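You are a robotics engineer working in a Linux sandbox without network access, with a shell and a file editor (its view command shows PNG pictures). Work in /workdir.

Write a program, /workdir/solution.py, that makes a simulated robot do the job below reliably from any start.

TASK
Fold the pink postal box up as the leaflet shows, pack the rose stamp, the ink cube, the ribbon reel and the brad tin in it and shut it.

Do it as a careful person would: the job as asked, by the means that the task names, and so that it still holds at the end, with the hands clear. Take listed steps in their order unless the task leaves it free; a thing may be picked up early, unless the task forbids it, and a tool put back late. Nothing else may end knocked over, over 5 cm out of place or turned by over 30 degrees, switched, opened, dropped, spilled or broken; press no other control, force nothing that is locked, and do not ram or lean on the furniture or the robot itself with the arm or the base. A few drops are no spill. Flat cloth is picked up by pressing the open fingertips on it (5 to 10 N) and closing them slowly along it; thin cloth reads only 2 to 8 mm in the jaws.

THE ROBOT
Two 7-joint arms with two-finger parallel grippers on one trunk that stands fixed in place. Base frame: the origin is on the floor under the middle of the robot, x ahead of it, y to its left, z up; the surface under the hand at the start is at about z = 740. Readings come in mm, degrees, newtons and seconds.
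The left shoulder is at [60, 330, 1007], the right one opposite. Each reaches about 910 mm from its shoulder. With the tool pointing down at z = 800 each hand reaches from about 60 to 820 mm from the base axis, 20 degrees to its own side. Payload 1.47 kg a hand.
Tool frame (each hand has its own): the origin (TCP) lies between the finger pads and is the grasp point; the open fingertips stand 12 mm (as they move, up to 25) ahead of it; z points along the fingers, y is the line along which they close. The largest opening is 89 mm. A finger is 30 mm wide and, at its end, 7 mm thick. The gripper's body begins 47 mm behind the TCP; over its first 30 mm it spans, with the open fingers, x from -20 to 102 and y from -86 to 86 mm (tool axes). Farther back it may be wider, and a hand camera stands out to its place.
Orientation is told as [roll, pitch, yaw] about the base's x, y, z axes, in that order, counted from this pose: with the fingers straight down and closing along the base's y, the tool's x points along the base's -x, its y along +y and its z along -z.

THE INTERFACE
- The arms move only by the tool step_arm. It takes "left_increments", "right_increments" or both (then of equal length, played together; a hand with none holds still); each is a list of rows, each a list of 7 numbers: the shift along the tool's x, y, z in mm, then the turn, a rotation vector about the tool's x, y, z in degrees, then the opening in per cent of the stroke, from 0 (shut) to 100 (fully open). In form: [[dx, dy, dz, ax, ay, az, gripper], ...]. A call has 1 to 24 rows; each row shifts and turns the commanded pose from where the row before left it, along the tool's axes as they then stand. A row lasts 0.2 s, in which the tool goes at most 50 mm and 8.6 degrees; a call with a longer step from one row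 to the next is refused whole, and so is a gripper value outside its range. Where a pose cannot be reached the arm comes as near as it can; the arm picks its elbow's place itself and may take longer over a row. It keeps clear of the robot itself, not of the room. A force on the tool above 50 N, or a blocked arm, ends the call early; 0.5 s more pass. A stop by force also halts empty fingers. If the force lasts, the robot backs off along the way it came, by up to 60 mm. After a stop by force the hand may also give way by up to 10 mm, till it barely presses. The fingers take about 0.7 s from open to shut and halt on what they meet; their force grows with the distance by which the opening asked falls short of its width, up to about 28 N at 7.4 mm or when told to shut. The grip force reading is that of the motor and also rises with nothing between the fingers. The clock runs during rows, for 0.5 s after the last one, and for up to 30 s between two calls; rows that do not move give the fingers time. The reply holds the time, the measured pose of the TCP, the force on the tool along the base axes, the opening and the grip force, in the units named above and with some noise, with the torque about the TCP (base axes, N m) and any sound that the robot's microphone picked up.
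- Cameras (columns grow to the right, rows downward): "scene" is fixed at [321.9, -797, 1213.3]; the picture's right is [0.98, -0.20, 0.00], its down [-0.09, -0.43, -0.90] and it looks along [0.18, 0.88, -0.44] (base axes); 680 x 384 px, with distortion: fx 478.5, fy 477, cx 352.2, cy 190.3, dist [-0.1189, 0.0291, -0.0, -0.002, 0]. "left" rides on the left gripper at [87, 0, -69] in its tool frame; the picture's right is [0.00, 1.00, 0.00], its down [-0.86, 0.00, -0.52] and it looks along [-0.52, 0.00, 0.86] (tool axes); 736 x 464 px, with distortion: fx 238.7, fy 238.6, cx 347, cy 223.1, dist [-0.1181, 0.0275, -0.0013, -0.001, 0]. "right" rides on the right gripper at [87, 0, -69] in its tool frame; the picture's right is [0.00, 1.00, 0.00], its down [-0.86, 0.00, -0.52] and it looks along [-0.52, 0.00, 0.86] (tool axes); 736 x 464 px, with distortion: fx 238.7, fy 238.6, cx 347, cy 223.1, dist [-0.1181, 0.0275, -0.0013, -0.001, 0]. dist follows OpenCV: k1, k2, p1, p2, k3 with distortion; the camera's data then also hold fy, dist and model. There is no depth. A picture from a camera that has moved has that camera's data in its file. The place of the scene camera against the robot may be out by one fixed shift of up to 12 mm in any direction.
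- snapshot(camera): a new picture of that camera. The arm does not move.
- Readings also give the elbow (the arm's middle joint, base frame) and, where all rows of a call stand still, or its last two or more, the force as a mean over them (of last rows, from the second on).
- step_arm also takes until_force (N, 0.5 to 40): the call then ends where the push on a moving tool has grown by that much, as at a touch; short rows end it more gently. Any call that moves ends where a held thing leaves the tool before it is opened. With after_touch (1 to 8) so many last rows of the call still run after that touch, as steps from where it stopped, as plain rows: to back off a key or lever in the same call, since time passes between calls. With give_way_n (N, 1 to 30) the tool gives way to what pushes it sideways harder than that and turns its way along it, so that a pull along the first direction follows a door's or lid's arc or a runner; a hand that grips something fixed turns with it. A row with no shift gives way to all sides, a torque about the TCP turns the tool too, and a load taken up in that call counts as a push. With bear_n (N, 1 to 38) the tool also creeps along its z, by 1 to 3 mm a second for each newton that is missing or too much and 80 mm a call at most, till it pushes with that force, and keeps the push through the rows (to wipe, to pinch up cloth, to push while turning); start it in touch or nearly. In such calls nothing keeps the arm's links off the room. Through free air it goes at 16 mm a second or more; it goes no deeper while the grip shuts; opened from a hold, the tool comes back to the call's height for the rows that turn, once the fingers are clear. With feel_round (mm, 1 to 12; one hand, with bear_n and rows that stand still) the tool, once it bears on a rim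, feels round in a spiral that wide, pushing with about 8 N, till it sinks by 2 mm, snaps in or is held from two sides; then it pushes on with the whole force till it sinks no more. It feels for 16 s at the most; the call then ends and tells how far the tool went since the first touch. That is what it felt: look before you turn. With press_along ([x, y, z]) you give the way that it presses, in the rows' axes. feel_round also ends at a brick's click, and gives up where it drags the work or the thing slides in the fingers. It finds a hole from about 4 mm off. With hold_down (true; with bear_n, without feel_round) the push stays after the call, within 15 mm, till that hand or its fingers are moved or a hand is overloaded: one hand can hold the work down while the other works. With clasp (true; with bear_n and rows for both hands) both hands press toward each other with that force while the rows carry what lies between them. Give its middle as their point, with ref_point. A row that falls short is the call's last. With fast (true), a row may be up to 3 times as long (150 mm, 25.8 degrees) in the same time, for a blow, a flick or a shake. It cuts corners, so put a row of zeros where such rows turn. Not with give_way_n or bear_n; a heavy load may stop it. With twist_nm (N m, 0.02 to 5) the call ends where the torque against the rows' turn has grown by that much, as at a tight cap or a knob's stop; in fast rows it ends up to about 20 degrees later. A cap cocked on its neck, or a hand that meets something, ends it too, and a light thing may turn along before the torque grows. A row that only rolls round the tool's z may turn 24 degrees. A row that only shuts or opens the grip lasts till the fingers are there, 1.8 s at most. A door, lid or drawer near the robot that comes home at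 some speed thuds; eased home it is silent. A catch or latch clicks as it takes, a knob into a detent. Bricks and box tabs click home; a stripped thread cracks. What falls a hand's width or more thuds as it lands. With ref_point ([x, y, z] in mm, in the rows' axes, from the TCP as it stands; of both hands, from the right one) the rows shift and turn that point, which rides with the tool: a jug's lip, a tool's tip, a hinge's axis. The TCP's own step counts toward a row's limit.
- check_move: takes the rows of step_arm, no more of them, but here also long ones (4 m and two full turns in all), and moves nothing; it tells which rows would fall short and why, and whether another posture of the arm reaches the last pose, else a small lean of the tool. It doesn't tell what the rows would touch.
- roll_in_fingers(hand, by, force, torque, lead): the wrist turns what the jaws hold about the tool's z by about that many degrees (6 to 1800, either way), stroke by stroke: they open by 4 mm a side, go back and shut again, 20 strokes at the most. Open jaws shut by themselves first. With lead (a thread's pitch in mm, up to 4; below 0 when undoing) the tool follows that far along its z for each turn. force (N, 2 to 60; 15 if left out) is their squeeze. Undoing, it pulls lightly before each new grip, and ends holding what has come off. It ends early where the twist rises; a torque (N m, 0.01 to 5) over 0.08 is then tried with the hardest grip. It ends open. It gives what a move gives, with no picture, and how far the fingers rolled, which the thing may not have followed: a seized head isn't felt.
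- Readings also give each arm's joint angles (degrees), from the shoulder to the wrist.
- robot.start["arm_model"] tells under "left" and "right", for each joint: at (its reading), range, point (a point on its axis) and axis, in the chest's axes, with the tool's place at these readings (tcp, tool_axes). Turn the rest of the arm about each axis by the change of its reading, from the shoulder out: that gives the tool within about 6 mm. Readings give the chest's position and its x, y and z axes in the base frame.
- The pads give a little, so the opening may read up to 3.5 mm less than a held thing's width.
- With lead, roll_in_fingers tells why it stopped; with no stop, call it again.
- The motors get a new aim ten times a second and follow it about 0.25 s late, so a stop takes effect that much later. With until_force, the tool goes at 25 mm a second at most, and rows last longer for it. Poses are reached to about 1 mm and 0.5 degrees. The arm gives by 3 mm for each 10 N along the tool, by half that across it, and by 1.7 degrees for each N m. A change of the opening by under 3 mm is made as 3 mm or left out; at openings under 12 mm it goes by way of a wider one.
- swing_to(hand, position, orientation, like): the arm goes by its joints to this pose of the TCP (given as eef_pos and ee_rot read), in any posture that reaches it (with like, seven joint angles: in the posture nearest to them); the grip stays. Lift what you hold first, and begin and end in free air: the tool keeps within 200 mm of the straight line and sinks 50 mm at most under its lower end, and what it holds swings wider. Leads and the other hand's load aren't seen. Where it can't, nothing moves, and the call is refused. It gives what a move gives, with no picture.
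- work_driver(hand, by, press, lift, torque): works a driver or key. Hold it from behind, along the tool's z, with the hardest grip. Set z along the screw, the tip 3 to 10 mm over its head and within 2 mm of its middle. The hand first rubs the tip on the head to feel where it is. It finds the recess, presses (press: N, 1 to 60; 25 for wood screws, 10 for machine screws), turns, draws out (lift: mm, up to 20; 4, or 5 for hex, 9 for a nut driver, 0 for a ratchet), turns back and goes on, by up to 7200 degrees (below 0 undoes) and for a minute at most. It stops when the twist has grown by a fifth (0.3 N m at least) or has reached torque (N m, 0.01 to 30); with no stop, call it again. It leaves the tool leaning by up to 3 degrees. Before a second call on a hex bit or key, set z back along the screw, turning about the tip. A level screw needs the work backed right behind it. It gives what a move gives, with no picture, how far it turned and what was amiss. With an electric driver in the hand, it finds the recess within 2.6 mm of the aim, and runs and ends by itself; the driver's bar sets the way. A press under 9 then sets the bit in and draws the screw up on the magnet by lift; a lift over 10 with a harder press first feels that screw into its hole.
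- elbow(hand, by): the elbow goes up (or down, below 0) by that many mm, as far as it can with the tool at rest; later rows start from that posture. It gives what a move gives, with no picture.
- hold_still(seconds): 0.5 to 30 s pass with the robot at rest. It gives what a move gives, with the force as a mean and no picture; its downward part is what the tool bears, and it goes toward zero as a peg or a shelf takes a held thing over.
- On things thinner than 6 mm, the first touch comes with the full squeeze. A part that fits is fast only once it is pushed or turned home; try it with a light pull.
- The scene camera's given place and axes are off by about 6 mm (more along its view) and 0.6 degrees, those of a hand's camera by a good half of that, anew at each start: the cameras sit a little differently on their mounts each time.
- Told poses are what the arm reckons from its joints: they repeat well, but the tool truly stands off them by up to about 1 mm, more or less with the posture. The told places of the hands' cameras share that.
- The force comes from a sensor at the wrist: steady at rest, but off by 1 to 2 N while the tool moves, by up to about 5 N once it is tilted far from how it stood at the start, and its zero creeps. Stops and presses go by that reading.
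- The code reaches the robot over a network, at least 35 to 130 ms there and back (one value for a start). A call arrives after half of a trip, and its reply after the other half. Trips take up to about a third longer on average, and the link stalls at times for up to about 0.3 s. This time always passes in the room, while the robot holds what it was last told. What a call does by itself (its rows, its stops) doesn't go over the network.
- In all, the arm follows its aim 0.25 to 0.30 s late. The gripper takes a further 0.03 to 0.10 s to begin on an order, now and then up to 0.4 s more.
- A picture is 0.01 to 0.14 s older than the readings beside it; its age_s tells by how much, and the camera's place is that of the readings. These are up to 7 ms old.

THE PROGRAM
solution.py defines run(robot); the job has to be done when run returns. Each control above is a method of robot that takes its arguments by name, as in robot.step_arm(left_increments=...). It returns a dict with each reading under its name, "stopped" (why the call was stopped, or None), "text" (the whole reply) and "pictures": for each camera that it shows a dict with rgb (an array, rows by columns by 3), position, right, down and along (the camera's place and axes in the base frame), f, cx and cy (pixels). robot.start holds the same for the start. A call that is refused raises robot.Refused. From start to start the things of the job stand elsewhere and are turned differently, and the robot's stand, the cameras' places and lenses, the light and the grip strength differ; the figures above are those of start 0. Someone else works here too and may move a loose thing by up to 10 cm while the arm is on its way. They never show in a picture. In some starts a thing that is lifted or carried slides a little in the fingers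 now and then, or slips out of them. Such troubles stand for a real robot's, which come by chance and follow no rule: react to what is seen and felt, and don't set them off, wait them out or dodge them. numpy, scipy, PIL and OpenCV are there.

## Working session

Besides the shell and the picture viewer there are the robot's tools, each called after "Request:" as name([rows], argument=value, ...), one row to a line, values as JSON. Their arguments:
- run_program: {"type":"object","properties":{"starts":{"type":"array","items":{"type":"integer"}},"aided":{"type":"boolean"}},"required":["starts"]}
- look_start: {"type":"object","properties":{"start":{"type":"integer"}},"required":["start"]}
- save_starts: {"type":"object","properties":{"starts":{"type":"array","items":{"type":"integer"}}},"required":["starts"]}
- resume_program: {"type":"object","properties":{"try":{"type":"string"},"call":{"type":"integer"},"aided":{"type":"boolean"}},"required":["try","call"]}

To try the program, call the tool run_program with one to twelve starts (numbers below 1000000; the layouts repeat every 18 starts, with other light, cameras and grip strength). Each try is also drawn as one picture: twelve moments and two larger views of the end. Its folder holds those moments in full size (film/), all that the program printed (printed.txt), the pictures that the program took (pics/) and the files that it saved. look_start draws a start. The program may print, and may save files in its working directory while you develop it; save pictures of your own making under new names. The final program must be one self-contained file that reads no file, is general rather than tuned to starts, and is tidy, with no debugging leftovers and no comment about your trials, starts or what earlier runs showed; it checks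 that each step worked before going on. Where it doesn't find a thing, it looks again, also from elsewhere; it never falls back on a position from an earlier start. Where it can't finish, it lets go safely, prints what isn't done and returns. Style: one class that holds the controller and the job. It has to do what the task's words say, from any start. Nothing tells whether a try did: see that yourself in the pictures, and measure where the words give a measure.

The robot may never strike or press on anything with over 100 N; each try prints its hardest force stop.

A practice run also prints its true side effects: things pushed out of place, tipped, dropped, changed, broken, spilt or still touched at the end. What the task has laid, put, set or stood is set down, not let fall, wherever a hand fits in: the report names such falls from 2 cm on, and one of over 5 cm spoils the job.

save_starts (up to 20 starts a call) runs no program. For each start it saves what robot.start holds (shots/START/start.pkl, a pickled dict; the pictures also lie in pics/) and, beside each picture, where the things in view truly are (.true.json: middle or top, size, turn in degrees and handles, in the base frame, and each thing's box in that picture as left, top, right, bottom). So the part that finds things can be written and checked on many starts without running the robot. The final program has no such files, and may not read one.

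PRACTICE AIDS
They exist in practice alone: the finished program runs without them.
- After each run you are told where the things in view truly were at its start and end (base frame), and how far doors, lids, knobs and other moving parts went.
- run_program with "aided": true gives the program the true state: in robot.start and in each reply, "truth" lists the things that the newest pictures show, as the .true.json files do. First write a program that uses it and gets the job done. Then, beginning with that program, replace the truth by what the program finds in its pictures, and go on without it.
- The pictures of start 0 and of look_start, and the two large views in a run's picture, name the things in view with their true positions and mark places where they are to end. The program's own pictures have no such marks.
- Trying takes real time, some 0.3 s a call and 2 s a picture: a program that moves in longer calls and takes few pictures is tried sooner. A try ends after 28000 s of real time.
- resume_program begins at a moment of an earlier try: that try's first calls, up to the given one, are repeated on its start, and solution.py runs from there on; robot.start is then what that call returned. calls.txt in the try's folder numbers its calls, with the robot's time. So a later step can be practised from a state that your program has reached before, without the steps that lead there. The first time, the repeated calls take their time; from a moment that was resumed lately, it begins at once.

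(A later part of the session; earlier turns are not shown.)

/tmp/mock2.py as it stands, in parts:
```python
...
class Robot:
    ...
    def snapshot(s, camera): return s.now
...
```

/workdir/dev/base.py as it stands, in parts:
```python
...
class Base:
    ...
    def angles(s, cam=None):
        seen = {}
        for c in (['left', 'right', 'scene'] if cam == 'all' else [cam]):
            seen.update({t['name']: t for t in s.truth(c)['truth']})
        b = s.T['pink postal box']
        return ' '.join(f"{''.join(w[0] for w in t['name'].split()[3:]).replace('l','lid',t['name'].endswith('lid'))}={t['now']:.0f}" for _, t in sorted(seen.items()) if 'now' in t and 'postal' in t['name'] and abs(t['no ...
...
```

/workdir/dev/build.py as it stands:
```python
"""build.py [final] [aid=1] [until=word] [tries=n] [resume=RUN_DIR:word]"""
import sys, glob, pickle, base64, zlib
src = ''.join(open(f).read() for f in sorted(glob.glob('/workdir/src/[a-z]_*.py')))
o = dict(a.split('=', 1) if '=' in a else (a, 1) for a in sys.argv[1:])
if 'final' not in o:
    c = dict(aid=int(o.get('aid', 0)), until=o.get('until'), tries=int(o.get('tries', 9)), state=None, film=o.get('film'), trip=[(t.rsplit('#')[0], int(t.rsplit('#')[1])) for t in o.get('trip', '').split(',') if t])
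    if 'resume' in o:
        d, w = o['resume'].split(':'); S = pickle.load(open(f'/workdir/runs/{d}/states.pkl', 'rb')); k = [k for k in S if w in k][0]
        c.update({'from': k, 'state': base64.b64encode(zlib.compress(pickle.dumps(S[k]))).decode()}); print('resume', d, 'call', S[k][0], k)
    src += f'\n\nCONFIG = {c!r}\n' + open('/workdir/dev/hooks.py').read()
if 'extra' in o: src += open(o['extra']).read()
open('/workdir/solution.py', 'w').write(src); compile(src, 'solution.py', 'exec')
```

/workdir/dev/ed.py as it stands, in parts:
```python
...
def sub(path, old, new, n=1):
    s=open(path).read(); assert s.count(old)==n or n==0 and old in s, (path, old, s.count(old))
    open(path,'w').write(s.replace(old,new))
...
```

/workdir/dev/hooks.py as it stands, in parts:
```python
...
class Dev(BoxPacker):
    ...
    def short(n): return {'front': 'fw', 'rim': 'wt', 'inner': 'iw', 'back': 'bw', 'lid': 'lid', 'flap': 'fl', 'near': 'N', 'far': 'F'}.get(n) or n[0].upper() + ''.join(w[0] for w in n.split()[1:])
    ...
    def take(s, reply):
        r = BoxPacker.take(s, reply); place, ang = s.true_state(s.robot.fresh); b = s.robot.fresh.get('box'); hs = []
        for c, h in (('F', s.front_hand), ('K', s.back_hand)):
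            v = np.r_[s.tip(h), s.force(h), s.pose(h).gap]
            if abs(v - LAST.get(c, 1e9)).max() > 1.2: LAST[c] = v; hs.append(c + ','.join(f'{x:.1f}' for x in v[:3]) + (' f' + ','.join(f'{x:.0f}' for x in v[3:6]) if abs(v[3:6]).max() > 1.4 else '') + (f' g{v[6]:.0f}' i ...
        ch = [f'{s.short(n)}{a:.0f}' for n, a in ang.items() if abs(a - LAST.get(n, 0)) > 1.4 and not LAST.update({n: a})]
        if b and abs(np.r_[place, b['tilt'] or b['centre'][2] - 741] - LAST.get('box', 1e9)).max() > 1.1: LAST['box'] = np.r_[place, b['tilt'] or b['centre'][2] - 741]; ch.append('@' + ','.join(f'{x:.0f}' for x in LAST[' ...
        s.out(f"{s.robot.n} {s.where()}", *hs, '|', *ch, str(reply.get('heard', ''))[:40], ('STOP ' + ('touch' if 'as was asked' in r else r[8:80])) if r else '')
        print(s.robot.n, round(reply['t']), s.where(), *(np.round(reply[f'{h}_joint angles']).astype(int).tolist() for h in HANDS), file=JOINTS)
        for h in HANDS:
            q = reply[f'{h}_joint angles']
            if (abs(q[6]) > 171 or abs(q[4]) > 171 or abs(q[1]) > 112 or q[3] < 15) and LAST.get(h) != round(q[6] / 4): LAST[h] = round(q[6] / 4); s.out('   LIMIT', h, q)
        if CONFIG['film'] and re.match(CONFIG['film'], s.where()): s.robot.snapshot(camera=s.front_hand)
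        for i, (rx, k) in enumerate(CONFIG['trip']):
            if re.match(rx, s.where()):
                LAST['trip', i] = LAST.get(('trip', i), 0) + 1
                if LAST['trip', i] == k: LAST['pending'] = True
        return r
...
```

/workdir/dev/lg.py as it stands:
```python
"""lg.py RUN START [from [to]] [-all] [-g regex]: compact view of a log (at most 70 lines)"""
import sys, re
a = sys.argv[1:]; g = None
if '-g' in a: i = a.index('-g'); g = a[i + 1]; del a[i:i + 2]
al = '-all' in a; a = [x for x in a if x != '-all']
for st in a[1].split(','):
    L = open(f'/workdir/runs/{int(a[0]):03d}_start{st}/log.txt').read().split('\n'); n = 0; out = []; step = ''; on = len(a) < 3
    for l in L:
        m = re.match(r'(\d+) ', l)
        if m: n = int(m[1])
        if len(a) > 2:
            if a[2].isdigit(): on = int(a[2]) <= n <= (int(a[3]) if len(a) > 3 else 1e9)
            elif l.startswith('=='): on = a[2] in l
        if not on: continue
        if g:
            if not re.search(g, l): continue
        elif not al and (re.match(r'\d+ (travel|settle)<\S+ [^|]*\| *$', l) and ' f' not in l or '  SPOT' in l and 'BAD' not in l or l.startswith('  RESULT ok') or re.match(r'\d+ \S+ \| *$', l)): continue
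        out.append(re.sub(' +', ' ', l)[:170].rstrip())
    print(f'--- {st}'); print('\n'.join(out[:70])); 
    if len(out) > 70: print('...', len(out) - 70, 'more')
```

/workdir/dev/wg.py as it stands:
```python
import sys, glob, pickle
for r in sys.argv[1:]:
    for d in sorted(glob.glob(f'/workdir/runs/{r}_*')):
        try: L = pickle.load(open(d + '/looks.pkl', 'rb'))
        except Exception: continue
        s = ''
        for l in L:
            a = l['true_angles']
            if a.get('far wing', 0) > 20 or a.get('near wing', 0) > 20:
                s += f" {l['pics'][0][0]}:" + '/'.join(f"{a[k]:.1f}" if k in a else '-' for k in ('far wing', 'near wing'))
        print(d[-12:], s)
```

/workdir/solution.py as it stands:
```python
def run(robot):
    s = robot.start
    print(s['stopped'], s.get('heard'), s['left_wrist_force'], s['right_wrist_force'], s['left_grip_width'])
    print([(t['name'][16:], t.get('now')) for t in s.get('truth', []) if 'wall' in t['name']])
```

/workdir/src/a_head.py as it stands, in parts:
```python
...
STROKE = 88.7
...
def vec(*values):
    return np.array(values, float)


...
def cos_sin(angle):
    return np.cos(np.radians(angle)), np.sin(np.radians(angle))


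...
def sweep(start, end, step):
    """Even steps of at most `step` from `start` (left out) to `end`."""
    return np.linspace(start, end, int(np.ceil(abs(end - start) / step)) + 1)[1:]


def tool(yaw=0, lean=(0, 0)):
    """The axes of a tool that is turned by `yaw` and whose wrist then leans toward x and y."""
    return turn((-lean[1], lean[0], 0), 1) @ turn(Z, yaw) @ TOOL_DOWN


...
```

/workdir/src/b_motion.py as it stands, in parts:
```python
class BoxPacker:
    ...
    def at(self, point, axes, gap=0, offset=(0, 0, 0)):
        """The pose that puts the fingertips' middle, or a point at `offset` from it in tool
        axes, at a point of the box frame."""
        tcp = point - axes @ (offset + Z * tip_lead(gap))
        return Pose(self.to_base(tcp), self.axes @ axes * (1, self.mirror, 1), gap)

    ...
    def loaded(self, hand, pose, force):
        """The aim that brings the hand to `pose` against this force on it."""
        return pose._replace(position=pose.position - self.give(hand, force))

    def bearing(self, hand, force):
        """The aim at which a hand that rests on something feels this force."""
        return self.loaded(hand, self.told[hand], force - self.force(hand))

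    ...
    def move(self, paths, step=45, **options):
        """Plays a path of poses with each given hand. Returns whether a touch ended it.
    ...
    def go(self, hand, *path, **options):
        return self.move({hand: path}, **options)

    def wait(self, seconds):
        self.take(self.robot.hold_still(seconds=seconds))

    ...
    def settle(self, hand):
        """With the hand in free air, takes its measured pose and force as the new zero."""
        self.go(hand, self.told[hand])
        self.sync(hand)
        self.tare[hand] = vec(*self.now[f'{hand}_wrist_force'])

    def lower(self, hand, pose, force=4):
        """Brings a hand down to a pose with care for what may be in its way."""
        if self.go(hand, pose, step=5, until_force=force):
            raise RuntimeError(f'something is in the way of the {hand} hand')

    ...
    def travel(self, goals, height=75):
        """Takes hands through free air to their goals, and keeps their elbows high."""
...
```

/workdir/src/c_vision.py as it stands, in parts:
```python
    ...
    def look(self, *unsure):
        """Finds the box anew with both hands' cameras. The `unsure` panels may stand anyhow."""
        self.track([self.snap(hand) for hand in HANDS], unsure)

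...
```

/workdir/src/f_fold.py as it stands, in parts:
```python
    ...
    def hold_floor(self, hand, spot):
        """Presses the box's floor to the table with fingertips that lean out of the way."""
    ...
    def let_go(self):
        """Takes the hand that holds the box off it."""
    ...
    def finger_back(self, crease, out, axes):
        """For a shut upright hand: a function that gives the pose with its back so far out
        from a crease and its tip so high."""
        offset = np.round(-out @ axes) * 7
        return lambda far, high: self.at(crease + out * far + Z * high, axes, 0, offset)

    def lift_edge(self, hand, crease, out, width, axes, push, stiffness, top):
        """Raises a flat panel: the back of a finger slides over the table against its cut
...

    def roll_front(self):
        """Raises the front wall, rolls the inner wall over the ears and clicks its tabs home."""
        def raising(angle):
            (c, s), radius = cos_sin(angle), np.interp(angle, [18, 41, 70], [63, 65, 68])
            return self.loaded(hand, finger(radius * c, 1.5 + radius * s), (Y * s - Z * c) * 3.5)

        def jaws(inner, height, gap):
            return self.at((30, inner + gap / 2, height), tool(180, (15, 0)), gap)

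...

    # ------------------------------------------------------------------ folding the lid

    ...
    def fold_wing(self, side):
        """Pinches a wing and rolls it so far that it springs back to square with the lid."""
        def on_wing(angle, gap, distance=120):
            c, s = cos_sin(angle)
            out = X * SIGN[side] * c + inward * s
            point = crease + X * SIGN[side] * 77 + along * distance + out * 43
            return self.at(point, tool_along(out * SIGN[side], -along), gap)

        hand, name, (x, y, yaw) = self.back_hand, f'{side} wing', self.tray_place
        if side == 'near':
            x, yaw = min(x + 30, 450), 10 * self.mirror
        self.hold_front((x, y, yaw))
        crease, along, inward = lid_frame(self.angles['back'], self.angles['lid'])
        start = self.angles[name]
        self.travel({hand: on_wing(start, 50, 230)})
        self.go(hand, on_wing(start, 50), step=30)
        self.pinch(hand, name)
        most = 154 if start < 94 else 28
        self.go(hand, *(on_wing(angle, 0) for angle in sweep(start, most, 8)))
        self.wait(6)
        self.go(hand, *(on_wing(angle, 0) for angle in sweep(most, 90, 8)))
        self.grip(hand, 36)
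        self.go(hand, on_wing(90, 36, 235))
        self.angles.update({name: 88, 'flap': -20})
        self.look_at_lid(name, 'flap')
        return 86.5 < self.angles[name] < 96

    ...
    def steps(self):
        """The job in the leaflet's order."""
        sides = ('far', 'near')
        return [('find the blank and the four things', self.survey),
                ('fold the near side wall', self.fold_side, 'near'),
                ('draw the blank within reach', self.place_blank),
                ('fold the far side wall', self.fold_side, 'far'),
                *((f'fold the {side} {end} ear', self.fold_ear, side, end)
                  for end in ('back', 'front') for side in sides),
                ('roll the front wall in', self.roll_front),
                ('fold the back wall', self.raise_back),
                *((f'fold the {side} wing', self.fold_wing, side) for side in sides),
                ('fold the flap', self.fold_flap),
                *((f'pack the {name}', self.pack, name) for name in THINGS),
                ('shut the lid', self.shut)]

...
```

```bash
cd /workdir; cat dev/ed.py
cd dev; python3 - <<'E'
from ed import *
s = open(F).read()
a = s.index('    def roll_front(self):'); b = s.index('    # ------------------------------------------------------------------ folding the lid')
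new = '''    def over_front(self, inner, height, gap):
        """The pose with a finger on each side of the front wall, the inner pad at y = `inner`."""
        return self.at((30, inner + gap / 2, height), tool(180, (15, 0)), gap)

    def roll_over(self):
        """Raises the front wall and rolls the inner wall over the ears. A wall that is
        rolled part way is taken astride. Returns whether the card followed the fingers."""
        def raising(angle):
            (c, s), radius = cos_sin(angle), np.interp(angle, [18, 41, 70], [63, 65, 68])
            return self.loaded(hand, finger(radius * c, 1.5 + radius * s), (Y * s - Z * c) * 3.5)

        def rolling(angle, radius, outer=None):
            c, s = cos_sin(angle)
            inner, height = 80 - radius * s + 1.5 * c, 63 + radius * c + 1.5 * s
            return jaws(inner + 7, height, 0) if outer is None else jaws(inner, height, outer - inner)

        def astride(outer, height, gap, lean):
            return self.at((30, outer, height), tool(180, (0, lean)), gap, -Y * gap / 2)

        hand, jaws = self.front_hand, self.over_front
        self.hold_floor(self.back_hand, (0, -40))
        finger = self.finger_back(vec(30, 81.5, 0), Y, tool(180))
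        stages = [(95, 33, 98), (115, 33, 93), (135, 34, 86), (155, 35, 84)]
        if self.angles['rim'] + self.angles['inner'] < 60:
            self.travel({hand: finger(115, 75)})
            flat = self.angles['front'] < 20
            if flat:
                self.look('front', 'rim', 'inner')
            if flat and self.angles['inner'] < 20:
                self.lift_edge(hand, vec(30, 139.4, 0), Y, 51.7, tool(180), 10, 4, 76)
            self.go(hand, *(finger(y - 81.5, z) for y, z in
                            [(199, 7), (192, 6), (183, 8), (176, 13), (167, 17), (154, 18), (143, 20)]))
            if flat and self.force(hand)[1] < 2:
                self.go(hand, finger(90, 25), finger(115, 75))
                return False
            self.go(hand, *map(raising, (25, 33, 42, 55, 68, 81)), jaws(77, 76, 0), jaws(62, 76, 0))
            self.go(hand, rolling(75, 38))
            self.go(hand, *(jaws(50.7, 74.3, gap) for gap in (9, 18, 27, 36, 48)))
        else:
            self.travel({hand: astride(135, 80, STROKE, 55)})
            self.lower(hand, astride(135, 32, STROKE, 55))
            self.go(hand, astride(104, 42, STROKE, 55), astride(86, 48, STROKE, 55), step=8)
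            self.go(hand, *(astride(86, 48, gap, lean) for gap, lean in
                            [(70, 55), (52, 55), (44, 50), (40, 38), (37, 24), (35, 10)]))
            del stages[:2]
        self.angles.update(front=50, rim=30, inner=76)
        for stage in stages:
            self.go(hand, rolling(*stage), step=6)
            if self.force(hand)[2] > 22:
                raise RuntimeError('the inner wall jams')
        self.go(hand, jaws(67, 28, 16), step=3)
        return True

    def click_home(self):
        """Presses on the rim and strokes the inner wall down till its tabs click into their slots."""
        def on_rim(height, force=0):
            return self.loaded(helper, self.at((-58, 77, height), tool(-90, (0, -20))), Z * force)

        def press_rim(force):
            if abs(self.force(helper)[2] - force) > 3:
                self.go(helper, *[self.bearing(helper, Z * force)] * 2)

        hand, helper, jaws = self.front_hand, self.back_hand, self.over_front
        aside = self.at((-58, 0, 110), tool(-90, (0, -20)))
        self.let_go()
        self.go(helper, self.at((-58, -40, 90), tool(-110, (0, -30))),
                self.at((-58, 40, 85), tool(-90, (0, -20))), on_rim(70), on_rim(62))
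        self.settle(helper)
        self.move({helper: [on_rim(58, 8)] * 2, hand: [jaws(66.7, 27, 16)] * 2})
        for gap in (9, 10, 8, 10, 9, 11) * 2:
            self.move({helper: [on_rim(56, 18)] * 3, hand: [jaws(68.7, 25, 14)] * 3})
            self.move({helper: [on_rim(54, 26)] * 3, hand: [jaws(82.7 - gap, 23, gap)] * 3})
            for force, height in ((36, 22), (41, 18), (43, 15)):
                if 'click' not in self.sounds:
                    press_rim(force)
                    self.go(hand, *[jaws(82.7 - gap, height, gap)] * 2)
            if 'click' in self.sounds:
                break
        else:
            self.go(helper, on_rim(60), aside)
            raise RuntimeError("the inner wall's tabs don't click home")
        self.go(hand, *[jaws(69, 20, 18)] * 2)
        press_rim(36)
        self.wait(4)
        self.go(helper, on_rim(60), aside)
        self.go(hand, *[jaws(62, 20, 32)] * 2, jaws(62, 90, 32))

    def fold_front(self):
        """Folds the front wall and its inner wall, and sees that they stay."""
        if 'click' not in self.sounds:
            if not self.roll_over():
                return False
            self.click_home()
        self.angles.update(front=90, rim=90, inner=90)
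        self.travel({self.back_hand: self.at((0, -130, 170), tool(-135))})
        self.travel({self.front_hand: self.over_front(62, 90, 32)})
        self.look('front')
        if self.angles['front'] < 75:
            self.sounds = ''
            raise RuntimeError('the front wall has sprung open')
        self.angles.update(dict.fromkeys(self.loose, 90))
        self.loose, self.tray_place = [], self.place
        return True

'''
open(F, 'w').write(s[:a] + new + s[b:])
sub(F, "self.roll_front)", "self.fold_front)")
sub(F, "along * distance + out * 43", "along * distance + out * 48")
sub(F, "most = 154 if start < 94 else 28", "most = 158 if start < 94 else 28")
sub(F, "return 86.5 < self.angles[name] < 96", "return 89 < self.angles[name] < 97")
sub(H, "if abs(a - LAST.get(n, 0)) > 1.4 and", "if abs(a - LAST.get(n, 0)) > (.5 if 'wing' in n else 1.4) and")
sub(H, "ch = [f'{s.short(n)}{a:.0f}' for", "ch = [f\"{s.short(n)}{a:.{int('wing' in n)}f}\" for")
E
cd ..; python3 dev/build.py "resume=078_start105:far wing"
```

```text
A,B,C,D,E_,F,H=['/workdir/'+p for p in ('src/a_head.py','src/b_motion.py','src/c_vision.py','src/d_table.py','src/e_setup.py','src/f_fold.py','dev/hooks.py')]
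def sub(path, old, new, n=1):
    s=open(path).read(); assert s.count(old)==n or n==0 and old in s, (path, old, s.count(old))
    open(path,'w').write(s.replace(old,new))
def between(path, a, b, new):
    s=open(path).read(); i=s.index(a); j=s.index(b,i) if b else len(s); open(path,'w').write(s[:i]+new+s[j:])
resume 078_start105 call 252 fold the far wing
```

Request:
resume_program(try="078_start105", call=252, aided=true)

```text
start 105: the program ran to its end; ended at 550 s after 79 calls; force stops 0; side effects: none; picture: runs/080_start105/film.png
truly, at the start (base frame, mm): pink postal box middle [400.0, 9.0, 741.0], turned -178.0 degrees; rose stamp middle [636.0, -146.0, 750.0], turned -5.0 degrees; pink postal box inside top [400.0, 8.0, 743.0], turned -178.0 degrees; ink cube middle [584.0, 6.0, 750.0], turned 98.0 degrees; ribbon reel middle [597.0, -264.0, 750.0], turned 55.0 degrees; brad tin middle [643.0, -401.0, 750.0], turned -150.0 degrees; pink postal box left side middle [507.0, 14.0, 741.0], turned to -0.0 degrees (shut 90.0, open 0.0); pink postal box left front ear middle [503.0, 121.0, 741.0], turned to -0.0 degrees (shut 90.0, open 0.0); pink postal box front wall middle [396.0, 116.0, 741.0], turned to -0.0 degrees (shut 90.0, open 0.0); pink postal box wall top middle [394.0, 145.0, 741.0], turned to -0.0 degrees (shut 90.0, open 0.0); pink postal box lid flap middle [414.0, -297.0, 741.0], turned to 0.0 degrees (shut 90.0, open 0.0); pink postal box inner wall middle [393.0, 174.0, 741.0], turned to -0.0 degrees (shut 90.0, open 0.0); pink postal box left back ear middle [512.0, -93.0, 741.0], turned to 0.0 degrees (shut 90.0, open 0.0); pink postal box back wall middle [405.0, -98.0, 741.0], turned to -0.0 degrees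 (shut 90.0, open 0.0); pink postal box lid middle [409.0, -200.0, 741.0], turned to 0.0 degrees (shut 90.0, open 0.0); pink postal box right side middle [293.0, 5.0, 741.0], turned to -0.0 degrees (shut 90.0, open 0.0)
truly, at the end (base frame, mm): pink postal box middle [406.0, 3.0, 741.0], turned 177.0 degrees; rose stamp middle [636.0, -146.0, 750.0], turned -5.0 degrees; pink postal box inside top [406.0, 2.0, 743.0], turned 177.0 degrees; ink cube middle [624.0, 28.0, 750.0], turned 94.0 degrees; ribbon reel middle [597.0, -264.0, 750.0], turned 55.0 degrees; brad tin middle [643.0, -401.0, 750.0], turned -150.0 degrees; pink postal box lid flap middle [392.0, -270.0, 855.0], turned to -26.2 degrees (shut 90.0, open 0.0); feed table middle [454.0, 380.0, 765.0], turned -90.0 degrees; crank middle [349.0, 415.0, 750.0], turned 0.0 degrees; feed table middle [454.0, 510.0, 765.0], turned -90.0 degrees; pink postal box lid middle [396.0, -185.0, 811.0], turned to -1.8 degrees (shut 90.0, open 0.0); pink postal box left lid wing middle [474.0, -181.0, 830.0], turned to 89.0 degrees (shut 90.0, open 0.0); pink postal box right lid wing middle [300.0, -183.0, 813.0], turned to 0.0 degrees (shut 90.0, open 0.0); thumb nut middle [339.0, 550.0, 747.0], turned -90.0 degrees; bridge plate middle [554.0, 410.0, 755.0], turned -90.0 degrees; thumb nut middle [339.0, 610.0, 747.0], turned -90.0 degrees
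truly, parts that move: pink postal box left side turns from 90 (shut) to 0 (open) degrees: -0 at the start, -0 to 160 on the way, 91.4 at the end; pink postal box left front ear turns from 90 (shut) to 0 (open) degrees: -0 at the start, -75.4 to 156.8 on the way, 89.6 at the end; pink postal box front wall turns from 90 (shut) to 0 (open) degrees: -0 at the start, -0.2 to 90.6 on the way, 89.4 at the end; pink postal box wall top turns from 90 (shut) to 0 (open) degrees: -0 at the start, -0 to 94.8 on the way, 89.9 at the end; pink postal box lid flap turns from 90 (shut) to 0 (open) degrees: 0 at the start, -48.1 to 2.4 on the way, -26.2 at the end; pink postal box inner wall turns from 90 (shut) to 0 (open) degrees: -0 at the start, -0 to 138.1 on the way, 89.3 at the end; pink postal box left back ear turns from 90 (shut) to 0 (open) degrees: 0 at the start, -75.4 to 154.5 on the way, 89 at the end; pink postal box back wall turns from 90 (shut) to 0 (open) degrees: -0 at the start, -1.6 to 34.8 on the way, 34.3 at the end
fold the far wing [252-324] ['no', 'no', 'no', 'no', 'no']
Stopped: could not fold the far wing. Not done: fold the far wing, fold the near wing, fold the flap, pack the rose stamp, pack the ink cube, pack the ribbon reel, pack the brad tin, shut the lid.
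end 331 calls 550 s fw89 wt90 iw89 bw34 lid-2 fl-26 N91 Nbe90 Nfe90 F91 Fw89 Fbe89 Ffe90
```

```bash
cd /workdir; python3 dev/lg.py 080 105 | head -60
```

```text
--- 105
== fold the far wing call 252
253 hold_front:1034 F-1.3,79.1,19.7 f1,0,5 g9.7/24 K2.2,-234.6,235.9 | fw90 wt93 iw88 N91 Nbe90 Nfe90 F91 Fbe89 Ffe90 @418,0,-3,1
254 travel<fold_wing:1316 F-1.8,79.2,19.3 f-2,-0,6 g9.7/24 K125.1,-309.2,167.2 g50 |
255 travel<fold_wing:1316 F-1.9,79.2,19.2 f1,0,5 g9.7/23 |
256 fold_wing:1317 F-1.8,79.4,19.1 f-2,0,6 g9.7/24 K125.7,-219.5,102.4 g50 |
257 grip<pinch:1299 K125.1,-217.8,101.3 g2.8/21 |
258 fold_wing:1320 F-2.3,79.3,18.8 f-1,0,8 g9.7/24 K32.9,-209.1,116.9 f2,0,0 g5.6/23 | lid-2 fl-25 Fw136.6
259 wait<fold_wing:1321 F-2.3,79.8,18.9 f0,0,4 g9.7/24 |
260 fold_wing:1322 F-1.9,79.3,18.9 f1,-1,6 g9.7/23 K77.1,-190.6,141.0 g3.2/21 | lid-1 fl-12 Fw87.3
261 grip<fold_wing:1323 F-2.3,79.8,18.9 f-2,0,6 g9.7/24 K77.5,-191.2,141.0 g36 | Fw79.9
262 fold_wing:1324 F-2.3,79.8,18.8 f2,-1,2 g9.7/25 K76.7,-284.0,208.6 g36 |
263 park:398 F-2.4,79.7,18.8 f-2,0,5 g9.7/24 K-20.6,-400.9,264.6 | bw35
264 unwind:390 F-2.4,79.7,18.6 f1,0,3 g9.7/24 |
 UNWIND right [32.1, -37.4, -33.8]
265 travel<look_at_lid:1294 F-2.4,79.7,18.5 f-2,0,4 g9.7/24 K0.1,-234.9,235.8 |
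 LOOK 268 cover 0.91 cpu 1.0 err [-0.1 -0.6 0.2] bw35 Fw79 fl-13(-1)
 RESULT no
269 hold_front:1034 F-2.3,79.8,18.2 f1,0,3 g9.7/24 K2.6,-235.4,235.8 | @414,1,-3,1
270 travel<fold_wing:1316 F-2.0,79.6,18.3 f-2,0,4 g9.7/24 K87.1,-287.2,197.2 g50 |
272 fold_wing:1317 K86.5,-196.9,137.4 g50 |
273 grip<pinch:1299 K86.2,-195.0,136.2 g3.2/21 | Fw77.3
274 fold_wing:1320 F-2.3,79.7,18.1 f-1,-0,4 g9.7/23 K33.6,-213.0,112.5 g4.1/22 | lid-3 fl-42 Fw151.5
276 fold_wing:1322 K77.3,-196.0,137.6 g3.2/21 | fl-22 Fw88.9
277 grip<fold_wing:1323 K77.5,-196.1,137.9 g36 |
278 fold_wing:1324 F-2.1,79.8,18.2 f-1,0,3 g9.7/24 K77.2,-292.0,201.8 g36 |
 LOOK 282 cover 0.91 cpu 0.8 err [ 0.3 -0.8 0.2] bw34 Fw87 fl-22(+0)
 RESULT no
283 hold_front:1034 F-2.6,79.8,18.4 f-1,1,4 g9.7/24 K3.6,-235.5,235.3 | @411,2,-3,1
284 travel<fold_wing:1316 F-2.1,79.5,18.4 f0,-0,2 g9.7/23 K79.6,-292.1,194.9 g50 |
285 travel<fold_wing:1316 F-2.1,79.6,18.3 f-1,1,4 g9.7/24 |
286 fold_wing:1317 K78.7,-199.2,135.0 g50 | lid-2
287 grip<pinch:1299 K78.8,-196.8,134.2 g3.2/20 | Fw86.4
288 fold_wing:1320 K32.6,-214.9,109.2 g3.6/21 | fl-48 Fw155.0
289 wait<fold_wing:1321 F-2.0,79.7,18.1 f-0,-1,4 g9.7/24 |
290 fold_wing:1322 K76.6,-198.4,134.8 f-0,1,-0 g3.2/21 | fl-26 Fw89.1
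291 grip<fold_wing:1323 K77.0,-199.4,135.0 g36 |
292 fold_wing:1324 F-2.1,79.8,18.1 f-1,1,4 g9.7/24 K76.5,-296.1,197.0 g36 |
294 travel<look_at_lid:1294 F-2.0,79.7,18.0 f-1,1,7 g9.7/24 |
 LOOK 296 cover 0.91 cpu 1.0 err [-0.3 -0.1 0.2] bw34 Fw88 fl-26(-0)
 RESULT no
297 hold_front:1034 F-2.2,79.7,18.2 f1,1,7 g9.7/24 K2.6,-236.1,234.4 | @409,2,-3,1
298 travel<fold_wing:1316 F-2.4,79.4,18.2 f-1,1,6 g9.7/25 K79.4,-292.5,192.6 g50 |
300 fold_wing:1317 F-2.4,79.5,18.2 f-0,-0,2 g9.7/24 K79.5,-199.7,134.7 g50 |
301 grip<pinch:1299 F-1.9,79.3,18.1 f-1,-1,4 g9.7/24 K79.0,-197.8,133.9 g3.2/21 | Fw86.5
302 fold_wing:1320 K32.4,-215.3,109.8 g3.2/21 | fl-48 Fw155.2
304 fold_wing:1322 K76.7,-199.1,135.2 g3.2/21 | lid-4 fl-26 Fw89.3
305 grip<fold_wing:1323 F-2.5,79.6,18.1 f-0,1,4 g9.7/24 K76.6,-199.5,135.5 g36 |
306 fold_wing:1324 F-2.5,79.6,18.1 f-0,0,3 g9.7/24 K76.3,-296.8,197.1 g36 |
308 travel<look_at_lid:1294 F-2.5,79.5,18.2 f-2,1,4 g9.7/23 |
 LOOK 310 cover 0.91 cpu 0.8 err [-0.1 -0.3 0.1] bw34 Fw88 fl-26(+0)
 RESULT no
311 hold_front:1034 F-2.0,79.3,18.0 f1,1,5 g9.7/24 K2.3,-235.3,235.9 | @406,3,-3,0
312 travel<fold_wing:1316 F-2.3,79.1,18.0 f0,1,4 g9.7/24 K78.9,-292.0,192.9 g50 |
314 fold_wing:1317 F-2.4,79.3,18.1 f-1,0,3 g9.7/24 K79.7,-200.4,135.0 g50 | lid-2
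315 grip<pinch:1299 F-1.9,79.0,18.0 f1,-1,2 g9.7/24 K79.2,-198.5,134.1 g3.2/21 | Fw86.9
316 fold_wing:1320 F-2.3,79.3,17.9 f-0,-1,3 g9.7/24 K33.5,-215.1,110.0 g3.2/21 | fl-48 Fw155.1
318 fold_wing:1322 F-2.2,79.3,17.9 f-1,-0,4 g9.7/23 K77.4,-199.2,135.3 f-1,1,-0 g3.2/21 | lid-4 fl-26 Fw89.2
319 grip<fold_wing:1323 K77.4,-199.2,136.3 g36 | lid-2
320 fold_wing:1324 K77.1,-296.8,197.5 g36 |
```

```bash
cd /workdir; cd dev; python3 - <<'E'
from ed import *
sub(F, "along * distance + out * 48", "along * distance + out * radius")
sub(F, "        start = self.angles[name]\n        self.travel({hand: on_wing", "        start = self.angles[name]\n        radius = 43 if start < 60 else 47\n        self.travel({hand: on_wing")
sub(F, "sweep(most, 90, 8)", "sweep(most, 100, 8)")
sub(F, "on_wing(90, 36, 235)", "on_wing(100, 36, 235)")
sub(F, "return 89 < self.angles[name] < 97", "return 90 < self.angles[name] < 97")
E
cd ..; python3 dev/build.py "resume=078_start105:far wing" tries=3
for s in 105 108; do python3 - <<E
L=[l.split() for l in open('runs/077_start$s/calls.txt')]
t=[float(l[1]) for l in L]
print($s, len(L), ' '.join(f"{L[i][0]}:{L[i][3][:4] if L[i][3]!='step_arm' else ''}{t[i]-t[i-1]:.1f}" for i in range(len(L)-135,len(L)-75)))
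E
done
```

```text
resume 078_start105 call 252 fold the far wing
105 522 388:0.8 389:snap0.1 390:1.6 391:0.8 392:1.0 393:1.8 394:1.4 395:1.1 396:3.4 397:0.8 398:2.4 399:0.9 400:1.2 401:2.4 402:1.5 403:1.4 404:1.4 405:0.8 406:snap0.1 407:snap0.3 408:1.7 409:0.9 410:snap0.1 411:2.9 412:0.8 413:snap0.1 414:snap0.1 415:2.4 416:4.0 417:1.6 418:2.0 419:0.8 420:1.5 421:2.4 422:0.8 423:1.6 424:2.5 425:2.4 426:3.8 427:0.9 428:snap0.0 429:snap0.1 430:3.9 431:0.8 432:snap0.0 433:snap0.1 434:8.8 435:swin3.5 436:2.4 437:0.8 438:snap0.1 439:snap0.1 440:3.1 441:3.6 442:1.6 443:1.8 444:0.8 445:1.4 446:1.4 447:2.4
108 479 345:4.4 346:0.8 347:snap0.0 348:1.5 349:0.8 350:0.8 351:2.5 352:1.6 353:1.2 354:2.3 355:0.8 356:2.2 357:0.8 358:1.2 359:2.4 360:1.4 361:1.4 362:1.4 363:0.8 364:snap0.0 365:snap0.3 366:1.7 367:0.7 368:snap0.1 369:3.6 370:0.8 371:snap0.1 372:snap0.0 373:2.4 374:4.0 375:1.5 376:2.0 377:1.4 378:1.4 379:1.6 380:0.7 381:1.6 382:2.4 383:2.4 384:4.4 385:0.8 386:snap0.1 387:snap0.0 388:3.7 389:0.8 390:snap0.0 391:snap0.1 392:11.5 393:0.8 394:snap0.0 395:snap0.1 396:2.4 397:3.7 398:1.6 399:1.8 400:0.8 401:1.3 402:1.4 403:1.6 404:0.7
```

Request:
resume_program(try="078_start105", call=252, aided=true)

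```text
start 105: the program ran to its end; ended at 728 s after 190 calls; force stops 0; side effects: none; picture: runs/081_start105/film.png
truly, at the start (base frame, mm): pink postal box middle [400.0, 9.0, 741.0], turned -178.0 degrees; rose stamp middle [636.0, -146.0, 750.0], turned -5.0 degrees; pink postal box inside top [400.0, 8.0, 743.0], turned -178.0 degrees; ink cube middle [584.0, 6.0, 750.0], turned 98.0 degrees; ribbon reel middle [597.0, -264.0, 750.0], turned 55.0 degrees; brad tin middle [643.0, -401.0, 750.0], turned -150.0 degrees; pink postal box left side middle [507.0, 14.0, 741.0], turned to -0.0 degrees (shut 90.0, open 0.0); pink postal box left front ear middle [503.0, 121.0, 741.0], turned to -0.0 degrees (shut 90.0, open 0.0); pink postal box front wall middle [396.0, 116.0, 741.0], turned to -0.0 degrees (shut 90.0, open 0.0); pink postal box wall top middle [394.0, 145.0, 741.0], turned to -0.0 degrees (shut 90.0, open 0.0); pink postal box lid flap middle [414.0, -297.0, 741.0], turned to 0.0 degrees (shut 90.0, open 0.0); pink postal box inner wall middle [393.0, 174.0, 741.0], turned to -0.0 degrees (shut 90.0, open 0.0); pink postal box left back ear middle [512.0, -93.0, 741.0], turned to 0.0 degrees (shut 90.0, open 0.0); pink postal box back wall middle [405.0, -98.0, 741.0], turned to -0.0 degrees (shut 90.0, open 0.0); pink postal box lid middle [409.0, -200.0, 741.0], turned to 0.0 degrees (shut 90.0, open 0.0); pink postal box right side middle [293.0, 5.0, 741.0], turned to -0.0 degrees (shut 90.0, open 0.0)
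truly, at the end (base frame, mm): pink postal box wall top middle [421.0, 88.0, 793.0], turned to 89.0 degrees (shut 90.0, open 0.0); pink postal box front wall middle [421.0, 91.0, 767.0], turned to 89.4 degrees (shut 90.0, open 0.0); pink postal box inner wall middle [421.0, 84.0, 767.0], turned to 90.2 degrees (shut 90.0, open 0.0); pink postal box lid flap middle [420.0, 80.0, 769.0], turned to 86.3 degrees (shut 90.0, open 0.0); pink postal box back wall middle [412.0, -73.0, 767.0], turned to 87.6 degrees (shut 90.0, open 0.0); pink postal box lid middle [416.0, 3.0, 791.0], turned to 93.4 degrees (shut 90.0, open 0.0); pink postal box left lid wing middle [493.0, 1.0, 771.0], turned to 92.3 degrees (shut 90.0, open 0.0); pink postal box left side middle [498.0, 5.0, 767.0], turned to 91.3 degrees (shut 90.0, open 0.0); pink postal box right side middle [336.0, 14.0, 767.0], turned to 91.3 degrees (shut 90.0, open 0.0); feed table middle [454.0, 380.0, 765.0], turned -90.0 degrees; crank middle [349.0, 415.0, 750.0], turned 0.0 degrees; bridge plate middle [554.0, 410.0, 755.0], turned -90.0 degrees; feed table middle [454.0, 510.0, 765.0], turned -90.0 degrees; postal box leaflet middle [808.0, -62.0, 873.0], turned -90.0 degrees; thumb nut middle [339.0, 550.0, 747.0], turned -90.0 degrees
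truly, parts that move: pink postal box left side turns from 90 (shut) to 0 (open) degrees: -0 at the start, -0 to 91.4 on the way, 91.3 at the end; pink postal box left front ear turns from 90 (shut) to 0 (open) degrees: -0 at the start, -0 to 89.6 on the way, 89.6 at the end; pink postal box front wall turns from 90 (shut) to 0 (open) degrees: -0 at the start, -0 to 90 on the way, 89.4 at the end; pink postal box wall top turns from 90 (shut) to 0 (open) degrees: -0 at the start, -0 to 92.8 on the way, 89 at the end; pink postal box lid flap turns from 90 (shut) to 0 (open) degrees: 0 at the start, -48.2 to 113.6 on the way, 86.3 at the end; pink postal box inner wall turns from 90 (shut) to 0 (open) degrees: -0 at the start, -0 to 90.2 on the way, 90.2 at the end; pink postal box left back ear turns from 90 (shut) to 0 (open) degrees: 0 at the start, 0 to 90 on the way, 89.5 at the end; pink postal box back wall turns from 90 (shut) to 0 (open) degrees: -0 at the start, -0 to 90.5 on the way, 87.6 at the end
fold the far wing [252-282] ['no', 'ok']
fold the near wing [282-315] ['no', 'ok']
The box is folded, packed and shut.
end 442 calls 728 s fw89 wt89 iw90 bw88 lid93 fl86 N91 Nw92 Nbe90 F91 Fw92 Fbe90 Ffe90
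```

```bash
cd /workdir; python3 dev/lg.py 081 105 252 330 | grep -E "w[0-9]|LOOK|RESULT" | cut -c1-170; python3 dev/lg.py 081 105 "shut the"; python3 dev/wg.py 081
```

```text
253 hold_front:1034 F-1.1,79.0,19.8 f1,0,5 g9.7/24 K2.2,-234.3,236.0 | fw90 wt93 iw88 bw36 N91 Nbe90 F91 Fbe89 Ffe90 @418,0,-3,1
258 fold_wing:1321 F-1.5,79.1,19.1 f0,-1,5 g9.7/23 K37.3,-210.4,114.5 g4.1/21 | lid-3 fl-44 Fw154.0
260 fold_wing:1323 K69.1,-194.5,136.1 g3.2/21 | fl-24 Fw99.1
261 grip<fold_wing:1324 F-2.0,79.4,19.0 f1,-0,3 g9.7/24 K69.0,-194.6,136.4 g36 | lid-1 Fw90.8
264 unwind:390 F-2.3,79.4,18.6 f1,-0,4 g9.7/24 K-19.8,-400.2,264.9 | bw35
 LOOK 268 cover 0.91 cpu 1.3 err [-0.2 -0.5 0.2] bw35(+0) Fw90(-1) fl-23(+0)
 RESULT no
273 grip<pinch:1299 F-1.9,79.5,18.3 f0,-0,4 g9.7/24 K77.1,-196.9,134.8 g3.2/21 | Fw88.7
274 fold_wing:1321 K33.1,-214.5,110.0 g3.6/21 | fl-48 Fw155.5
276 fold_wing:1323 K69.3,-198.5,134.6 g3.2/21 | lid-3 fl-26 Fw99.2
277 grip<fold_wing:1324 F-2.3,79.9,18.3 f1,0,3 g9.7/24 K69.5,-199.3,134.6 g36 | Fw93.1
 LOOK 282 cover 0.91 cpu 1.3 err [ 0.1 -0.8 0.2] bw35(+0) Fw92(-1) fl-25(+1)
289 fold_wing:1321 F-0.8,80.6,19.4 f3,0,7 g9.7/24 K-38.6,-216.6,108.7 f-4,-2,1 g4.8/22 | fl-47 Nw151.3 @449,1,11,1 z743
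291 fold_wing:1323 F-1.3,80.8,18.2 f0,0,5 g9.7/24 K-70.0,-202.2,130.6 g2.8/22 | fl-20 Nw100.1
292 grip<fold_wing:1324 F-1.9,80.6,18.2 f-2,1,6 g9.7/24 K-70.2,-202.2,130.6 g36 | Nw88.6 @447,1,10,1
 LOOK 299 cover 0.91 cpu 1.2 err [-0.3 -0.7 -0.1] bw35(+0) fl-21(-1) Nw89
 RESULT no
305 grip<pinch:1299 K-79.0,-198.3,134.1 g3.2/21 | Nw89.7
306 fold_wing:1321 F-1.6,80.5,17.8 f-0,0,4 g9.7/25 K-34.2,-215.4,110.1 f-2,-1,0 g3.2/21 | fl-48 Nw155.9
308 fold_wing:1323 F-2.3,80.5,17.1 f0,-0,3 g9.7/24 K-69.5,-199.9,133.9 g2.8/22 | fl-26 Nw100.4
309 grip<fold_wing:1324 F-2.5,80.6,17.1 f-1,1,6 g9.7/24 K-68.9,-200.8,133.9 g36 | Nw93.0
 LOOK 315 cover 0.90 cpu 1.1 err [-0.3 -0.5 -0.1] bw34(-0) fl-24(+1) Nw93
316 draw:844 F0.0,78.5,20.7 g9.7/23 K74.1,-228.3,235.0 | wt91 iw89 @422,0,-3,1 z744
327 travel<look_at_lid:1294 K-0.3,-234.8,235.1 | bw30
 LOOK 330 cover 0.89 cpu 0.8 err [-0.4 -0.5 0.5] bw31(+1) fl66(+1)
--- 105
== shut the lid call 417
 LOOK 421 cover 0.93 cpu 0.5 err [ 1.1 -2.1 0.1] bw32 lid-4(-3)
422 shut:1386 F1.0,88.5,35.2 K0.1,-259.1,60.2 |
423 shut:1388 K1.5,-62.4,104.8 f0,-2,2 | bw90 lid20 fl64
424 shut:1391 F1.0,88.6,35.4 f-0,2,0 K1.0,-73.9,73.4 f0,-2,-0 g83 | lid27
425 press:1379 K1.3,-53.3,60.9 f0,-2,1 g74 | lid62
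426 shut:1393 F0.6,141.8,116.6 K1.2,-53.0,61.0 g74 | lid60 @420,7,-3,0
 LOOK 428 cover 0.94 cpu 0.4 err [-0.5 -0.9 -0.1] lid63(+2)
429 shut:1397 F0.8,90.0,127.1 K1.1,-54.8,62.9 g77 | lid56 @418,14,-3,0
430 shut:1398 F0.5,65.1,105.9 f-0,3,2 K1.1,-55.2,63.1 f-0,-2,1 g78 | bw83 lid65 fl102
431 press:1379 F-0.0,76.4,57.6 f-0,4,-2 K1.6,-51.6,53.1 f-1,-5,5 g69 | bw86 lid81 Nw92.2 Fw92.3 @418,8,-3,0 STOP in row 7 (right hand): the held thing left the tool; the
432 press:1379 F-0.2,73.9,58.2 f-1,4,-0 K1.3,-52.0,53.5 f0,-6,4 g74 | fl104 @418,5,-3,0
433 shut:1403 F-0.7,101.8,106.0 K0.4,-49.3,52.5 f0,-1,3 g72 | fl92 @417,9,-3,0
434 shut:1404 K-0.2,-48.8,44.7 g68 | lid93
436 shut:1406 K-1.2,-96.6,113.9 g68 | fl86
437 park:398 K-18.1,-406.2,266.0 |
438 unwind:390 K-17.2,-407.5,265.5 |
 UNWIND right [32.5, -37.2, -34.1]
439 travel<shut:1408 F14.7,148.3,170.6 f-1,-1,1 K15.7,-151.2,171.0 |
 LOOK 442 cover 0.96 cpu 0.8 err [-0.3 -1.4 -0.2] bw87(-0) lid94(+0)

081_start105  267:90.8/- 281:93.1/- 298:93.0/- 329:92.9/- 420:92.9/92.9 427:92.9/92.9 441:92.3/92.2
```

```bash
cd /workdir
cat > solution.py <<'E'
def run(robot):
    s = robot.start
    print(s['stopped'], s['left_wrist_force'], s['right_wrist_force'])
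    T = {t['name'][16:]: t for t in s.get('truth', [])}
    for c in ('scene', 'left', 'right'):
        T.update({t['name'][16:]: t for t in robot.snapshot(camera=c).get('truth', [])})
    print([(k, t.get('now')) for k, t in T.items() if t.get('now') is not None])
E
```

```text
(no output)
```

Request:
resume_program(try="077_start108", call=376, aided=true)

```text
start 108: the program ran to its end; ended at 593 s after 3 calls; force stops 0; side effects: kit box front is still touched; kit box lid is still touched; picture: runs/082_start108/film.png
truly, at the start (base frame, mm): pink postal box middle [439.0, -4.0, 741.0], turned -164.0 degrees; rose stamp middle [595.0, 272.0, 750.0], turned 115.0 degrees; pink postal box inside top [440.0, -6.0, 743.0], turned -164.0 degrees; ink cube middle [636.0, 68.0, 750.0], turned -111.0 degrees; ribbon reel middle [673.0, -29.0, 750.0], turned 141.0 degrees; brad tin middle [655.0, -295.0, 750.0], turned -135.0 degrees; pink postal box inner wall middle [393.0, 154.0, 741.0], turned to -0.0 degrees (shut 90.0, open 0.0); pink postal box wall top middle [401.0, 126.0, 741.0], turned to -0.0 degrees (shut 90.0, open 0.0); pink postal box front wall middle [409.0, 99.0, 741.0], turned to -0.0 degrees (shut 90.0, open 0.0); pink postal box left front ear middle [511.0, 129.0, 741.0], turned to -0.0 degrees (shut 90.0, open 0.0); pink postal box right lid wing middle [406.0, -235.0, 741.0], turned to 0.0 degrees (shut 90.0, open 0.0); pink postal box right back ear middle [366.0, -137.0, 741.0], turned to 0.0 degrees (shut 90.0, open 0.0); pink postal box lid middle [498.0, -205.0, 741.0], turned to 0.0 degrees (shut 90.0, open 0.0); pink postal box back wall middle [469.0, -107.0, 741.0], turned to -0.0 degrees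 (shut 90.0, open 0.0); pink postal box right front ear middle [306.0, 69.0, 741.0], turned to -0.0 degrees (shut 90.0, open 0.0); pink postal box lid flap middle [525.0, -299.0, 741.0], turned to 0.0 degrees (shut 90.0, open 0.0)
truly, at the end (base frame, mm): pink postal box middle [415.0, 5.0, 741.0], turned 176.0 degrees; rose stamp middle [377.0, -30.0, 753.0], turned 86.0 degrees; ink cube middle [445.0, -35.0, 753.0], turned -94.0 degrees; ribbon reel middle [380.0, 37.0, 753.0], turned -118.0 degrees; brad tin middle [449.0, 32.0, 753.0], turned -139.0 degrees; pink postal box wall top middle [420.0, 83.0, 793.0], turned to 89.5 degrees (shut 90.0, open 0.0); pink postal box front wall middle [420.0, 87.0, 767.0], turned to 89.5 degrees (shut 90.0, open 0.0); pink postal box inner wall middle [420.0, 79.0, 767.0], turned to 89.7 degrees (shut 90.0, open 0.0); pink postal box lid middle [412.0, -29.0, 853.0], turned to 37.4 degrees (shut 90.0, open 0.0); pink postal box back wall middle [409.0, -76.0, 767.0], turned to 90.5 degrees (shut 90.0, open 0.0); pink postal box left back ear middle [462.0, -77.0, 766.0], turned to 90.1 degrees (shut 90.0, open 0.0); pink postal box right back ear middle [357.0, -69.0, 766.0], turned to 90.2 degrees (shut 90.0, open 0.0); pink postal box left lid wing middle [491.0, -17.0, 844.0], turned to 88.0 degrees (shut 90.0, open 0.0); pink postal box right lid wing middle [337.0, -6.0, 844.0], turned to 89.4 degrees (shut 90.0, open 0.0); pink postal box left side middle [496.0, -1.0, 767.0], turned to 91.4 degrees (shut 90.0, open 0.0); pink postal box right side middle [334.0, 10.0, 767.0], turned to 91.3 degrees (shut 90.0, open 0.0)
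truly, parts that move: pink postal box inner wall turns from 90 (shut) to 0 (open) degrees: -0 at the start, -0 to 139 on the way, 89.7 at the end; pink postal box wall top turns from 90 (shut) to 0 (open) degrees: -0 at the start, -0 to 94.6 on the way, 89.5 at the end; pink postal box front wall turns from 90 (shut) to 0 (open) degrees: -0 at the start, -0.2 to 90.6 on the way, 89.5 at the end; pink postal box left front ear turns from 90 (shut) to 0 (open) degrees: -0 at the start, -74.7 to 156.1 on the way, 89.6 at the end; pink postal box right lid wing turns from 90 (shut) to 0 (open) degrees: 0 at the start, -0.2 to 152.2 on the way, 89.4 at the end; pink postal box right back ear turns from 90 (shut) to 0 (open) degrees: 0 at the start, -70.8 to 157.3 on the way, 90.2 at the end; pink postal box lid turns from 90 (shut) to 0 (open) degrees: 0 at the start, -4.7 to 37.4 on the way, 37.4 at the end; pink postal box back wall turns from 90 (shut) to 0 (open) degrees: -0 at the start, -1.6 to 90.5 on the way, 90.5 at the end
stopped in row 7 (right hand): the force on the tool changed by as much as was asked; the commanded pose now lies on the row's line, as far along as the tool got [-0.2, 1.1, -0.5] [-0.3, -2.3, 0.5]
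[('wall top', 89.5), ('front wall', 89.5), ('inner wall', 89.7), ('lid', 37.4), ('back wall', 90.5), ('left front ear', 89.6), ('right front ear', 89.6), ('left back ear', 90.1), ('right back ear', 90.2), ('left lid wing', 88.0), ('right lid wing', 89.4), ('left side', 91.4), ('right side', 91.3)]
```

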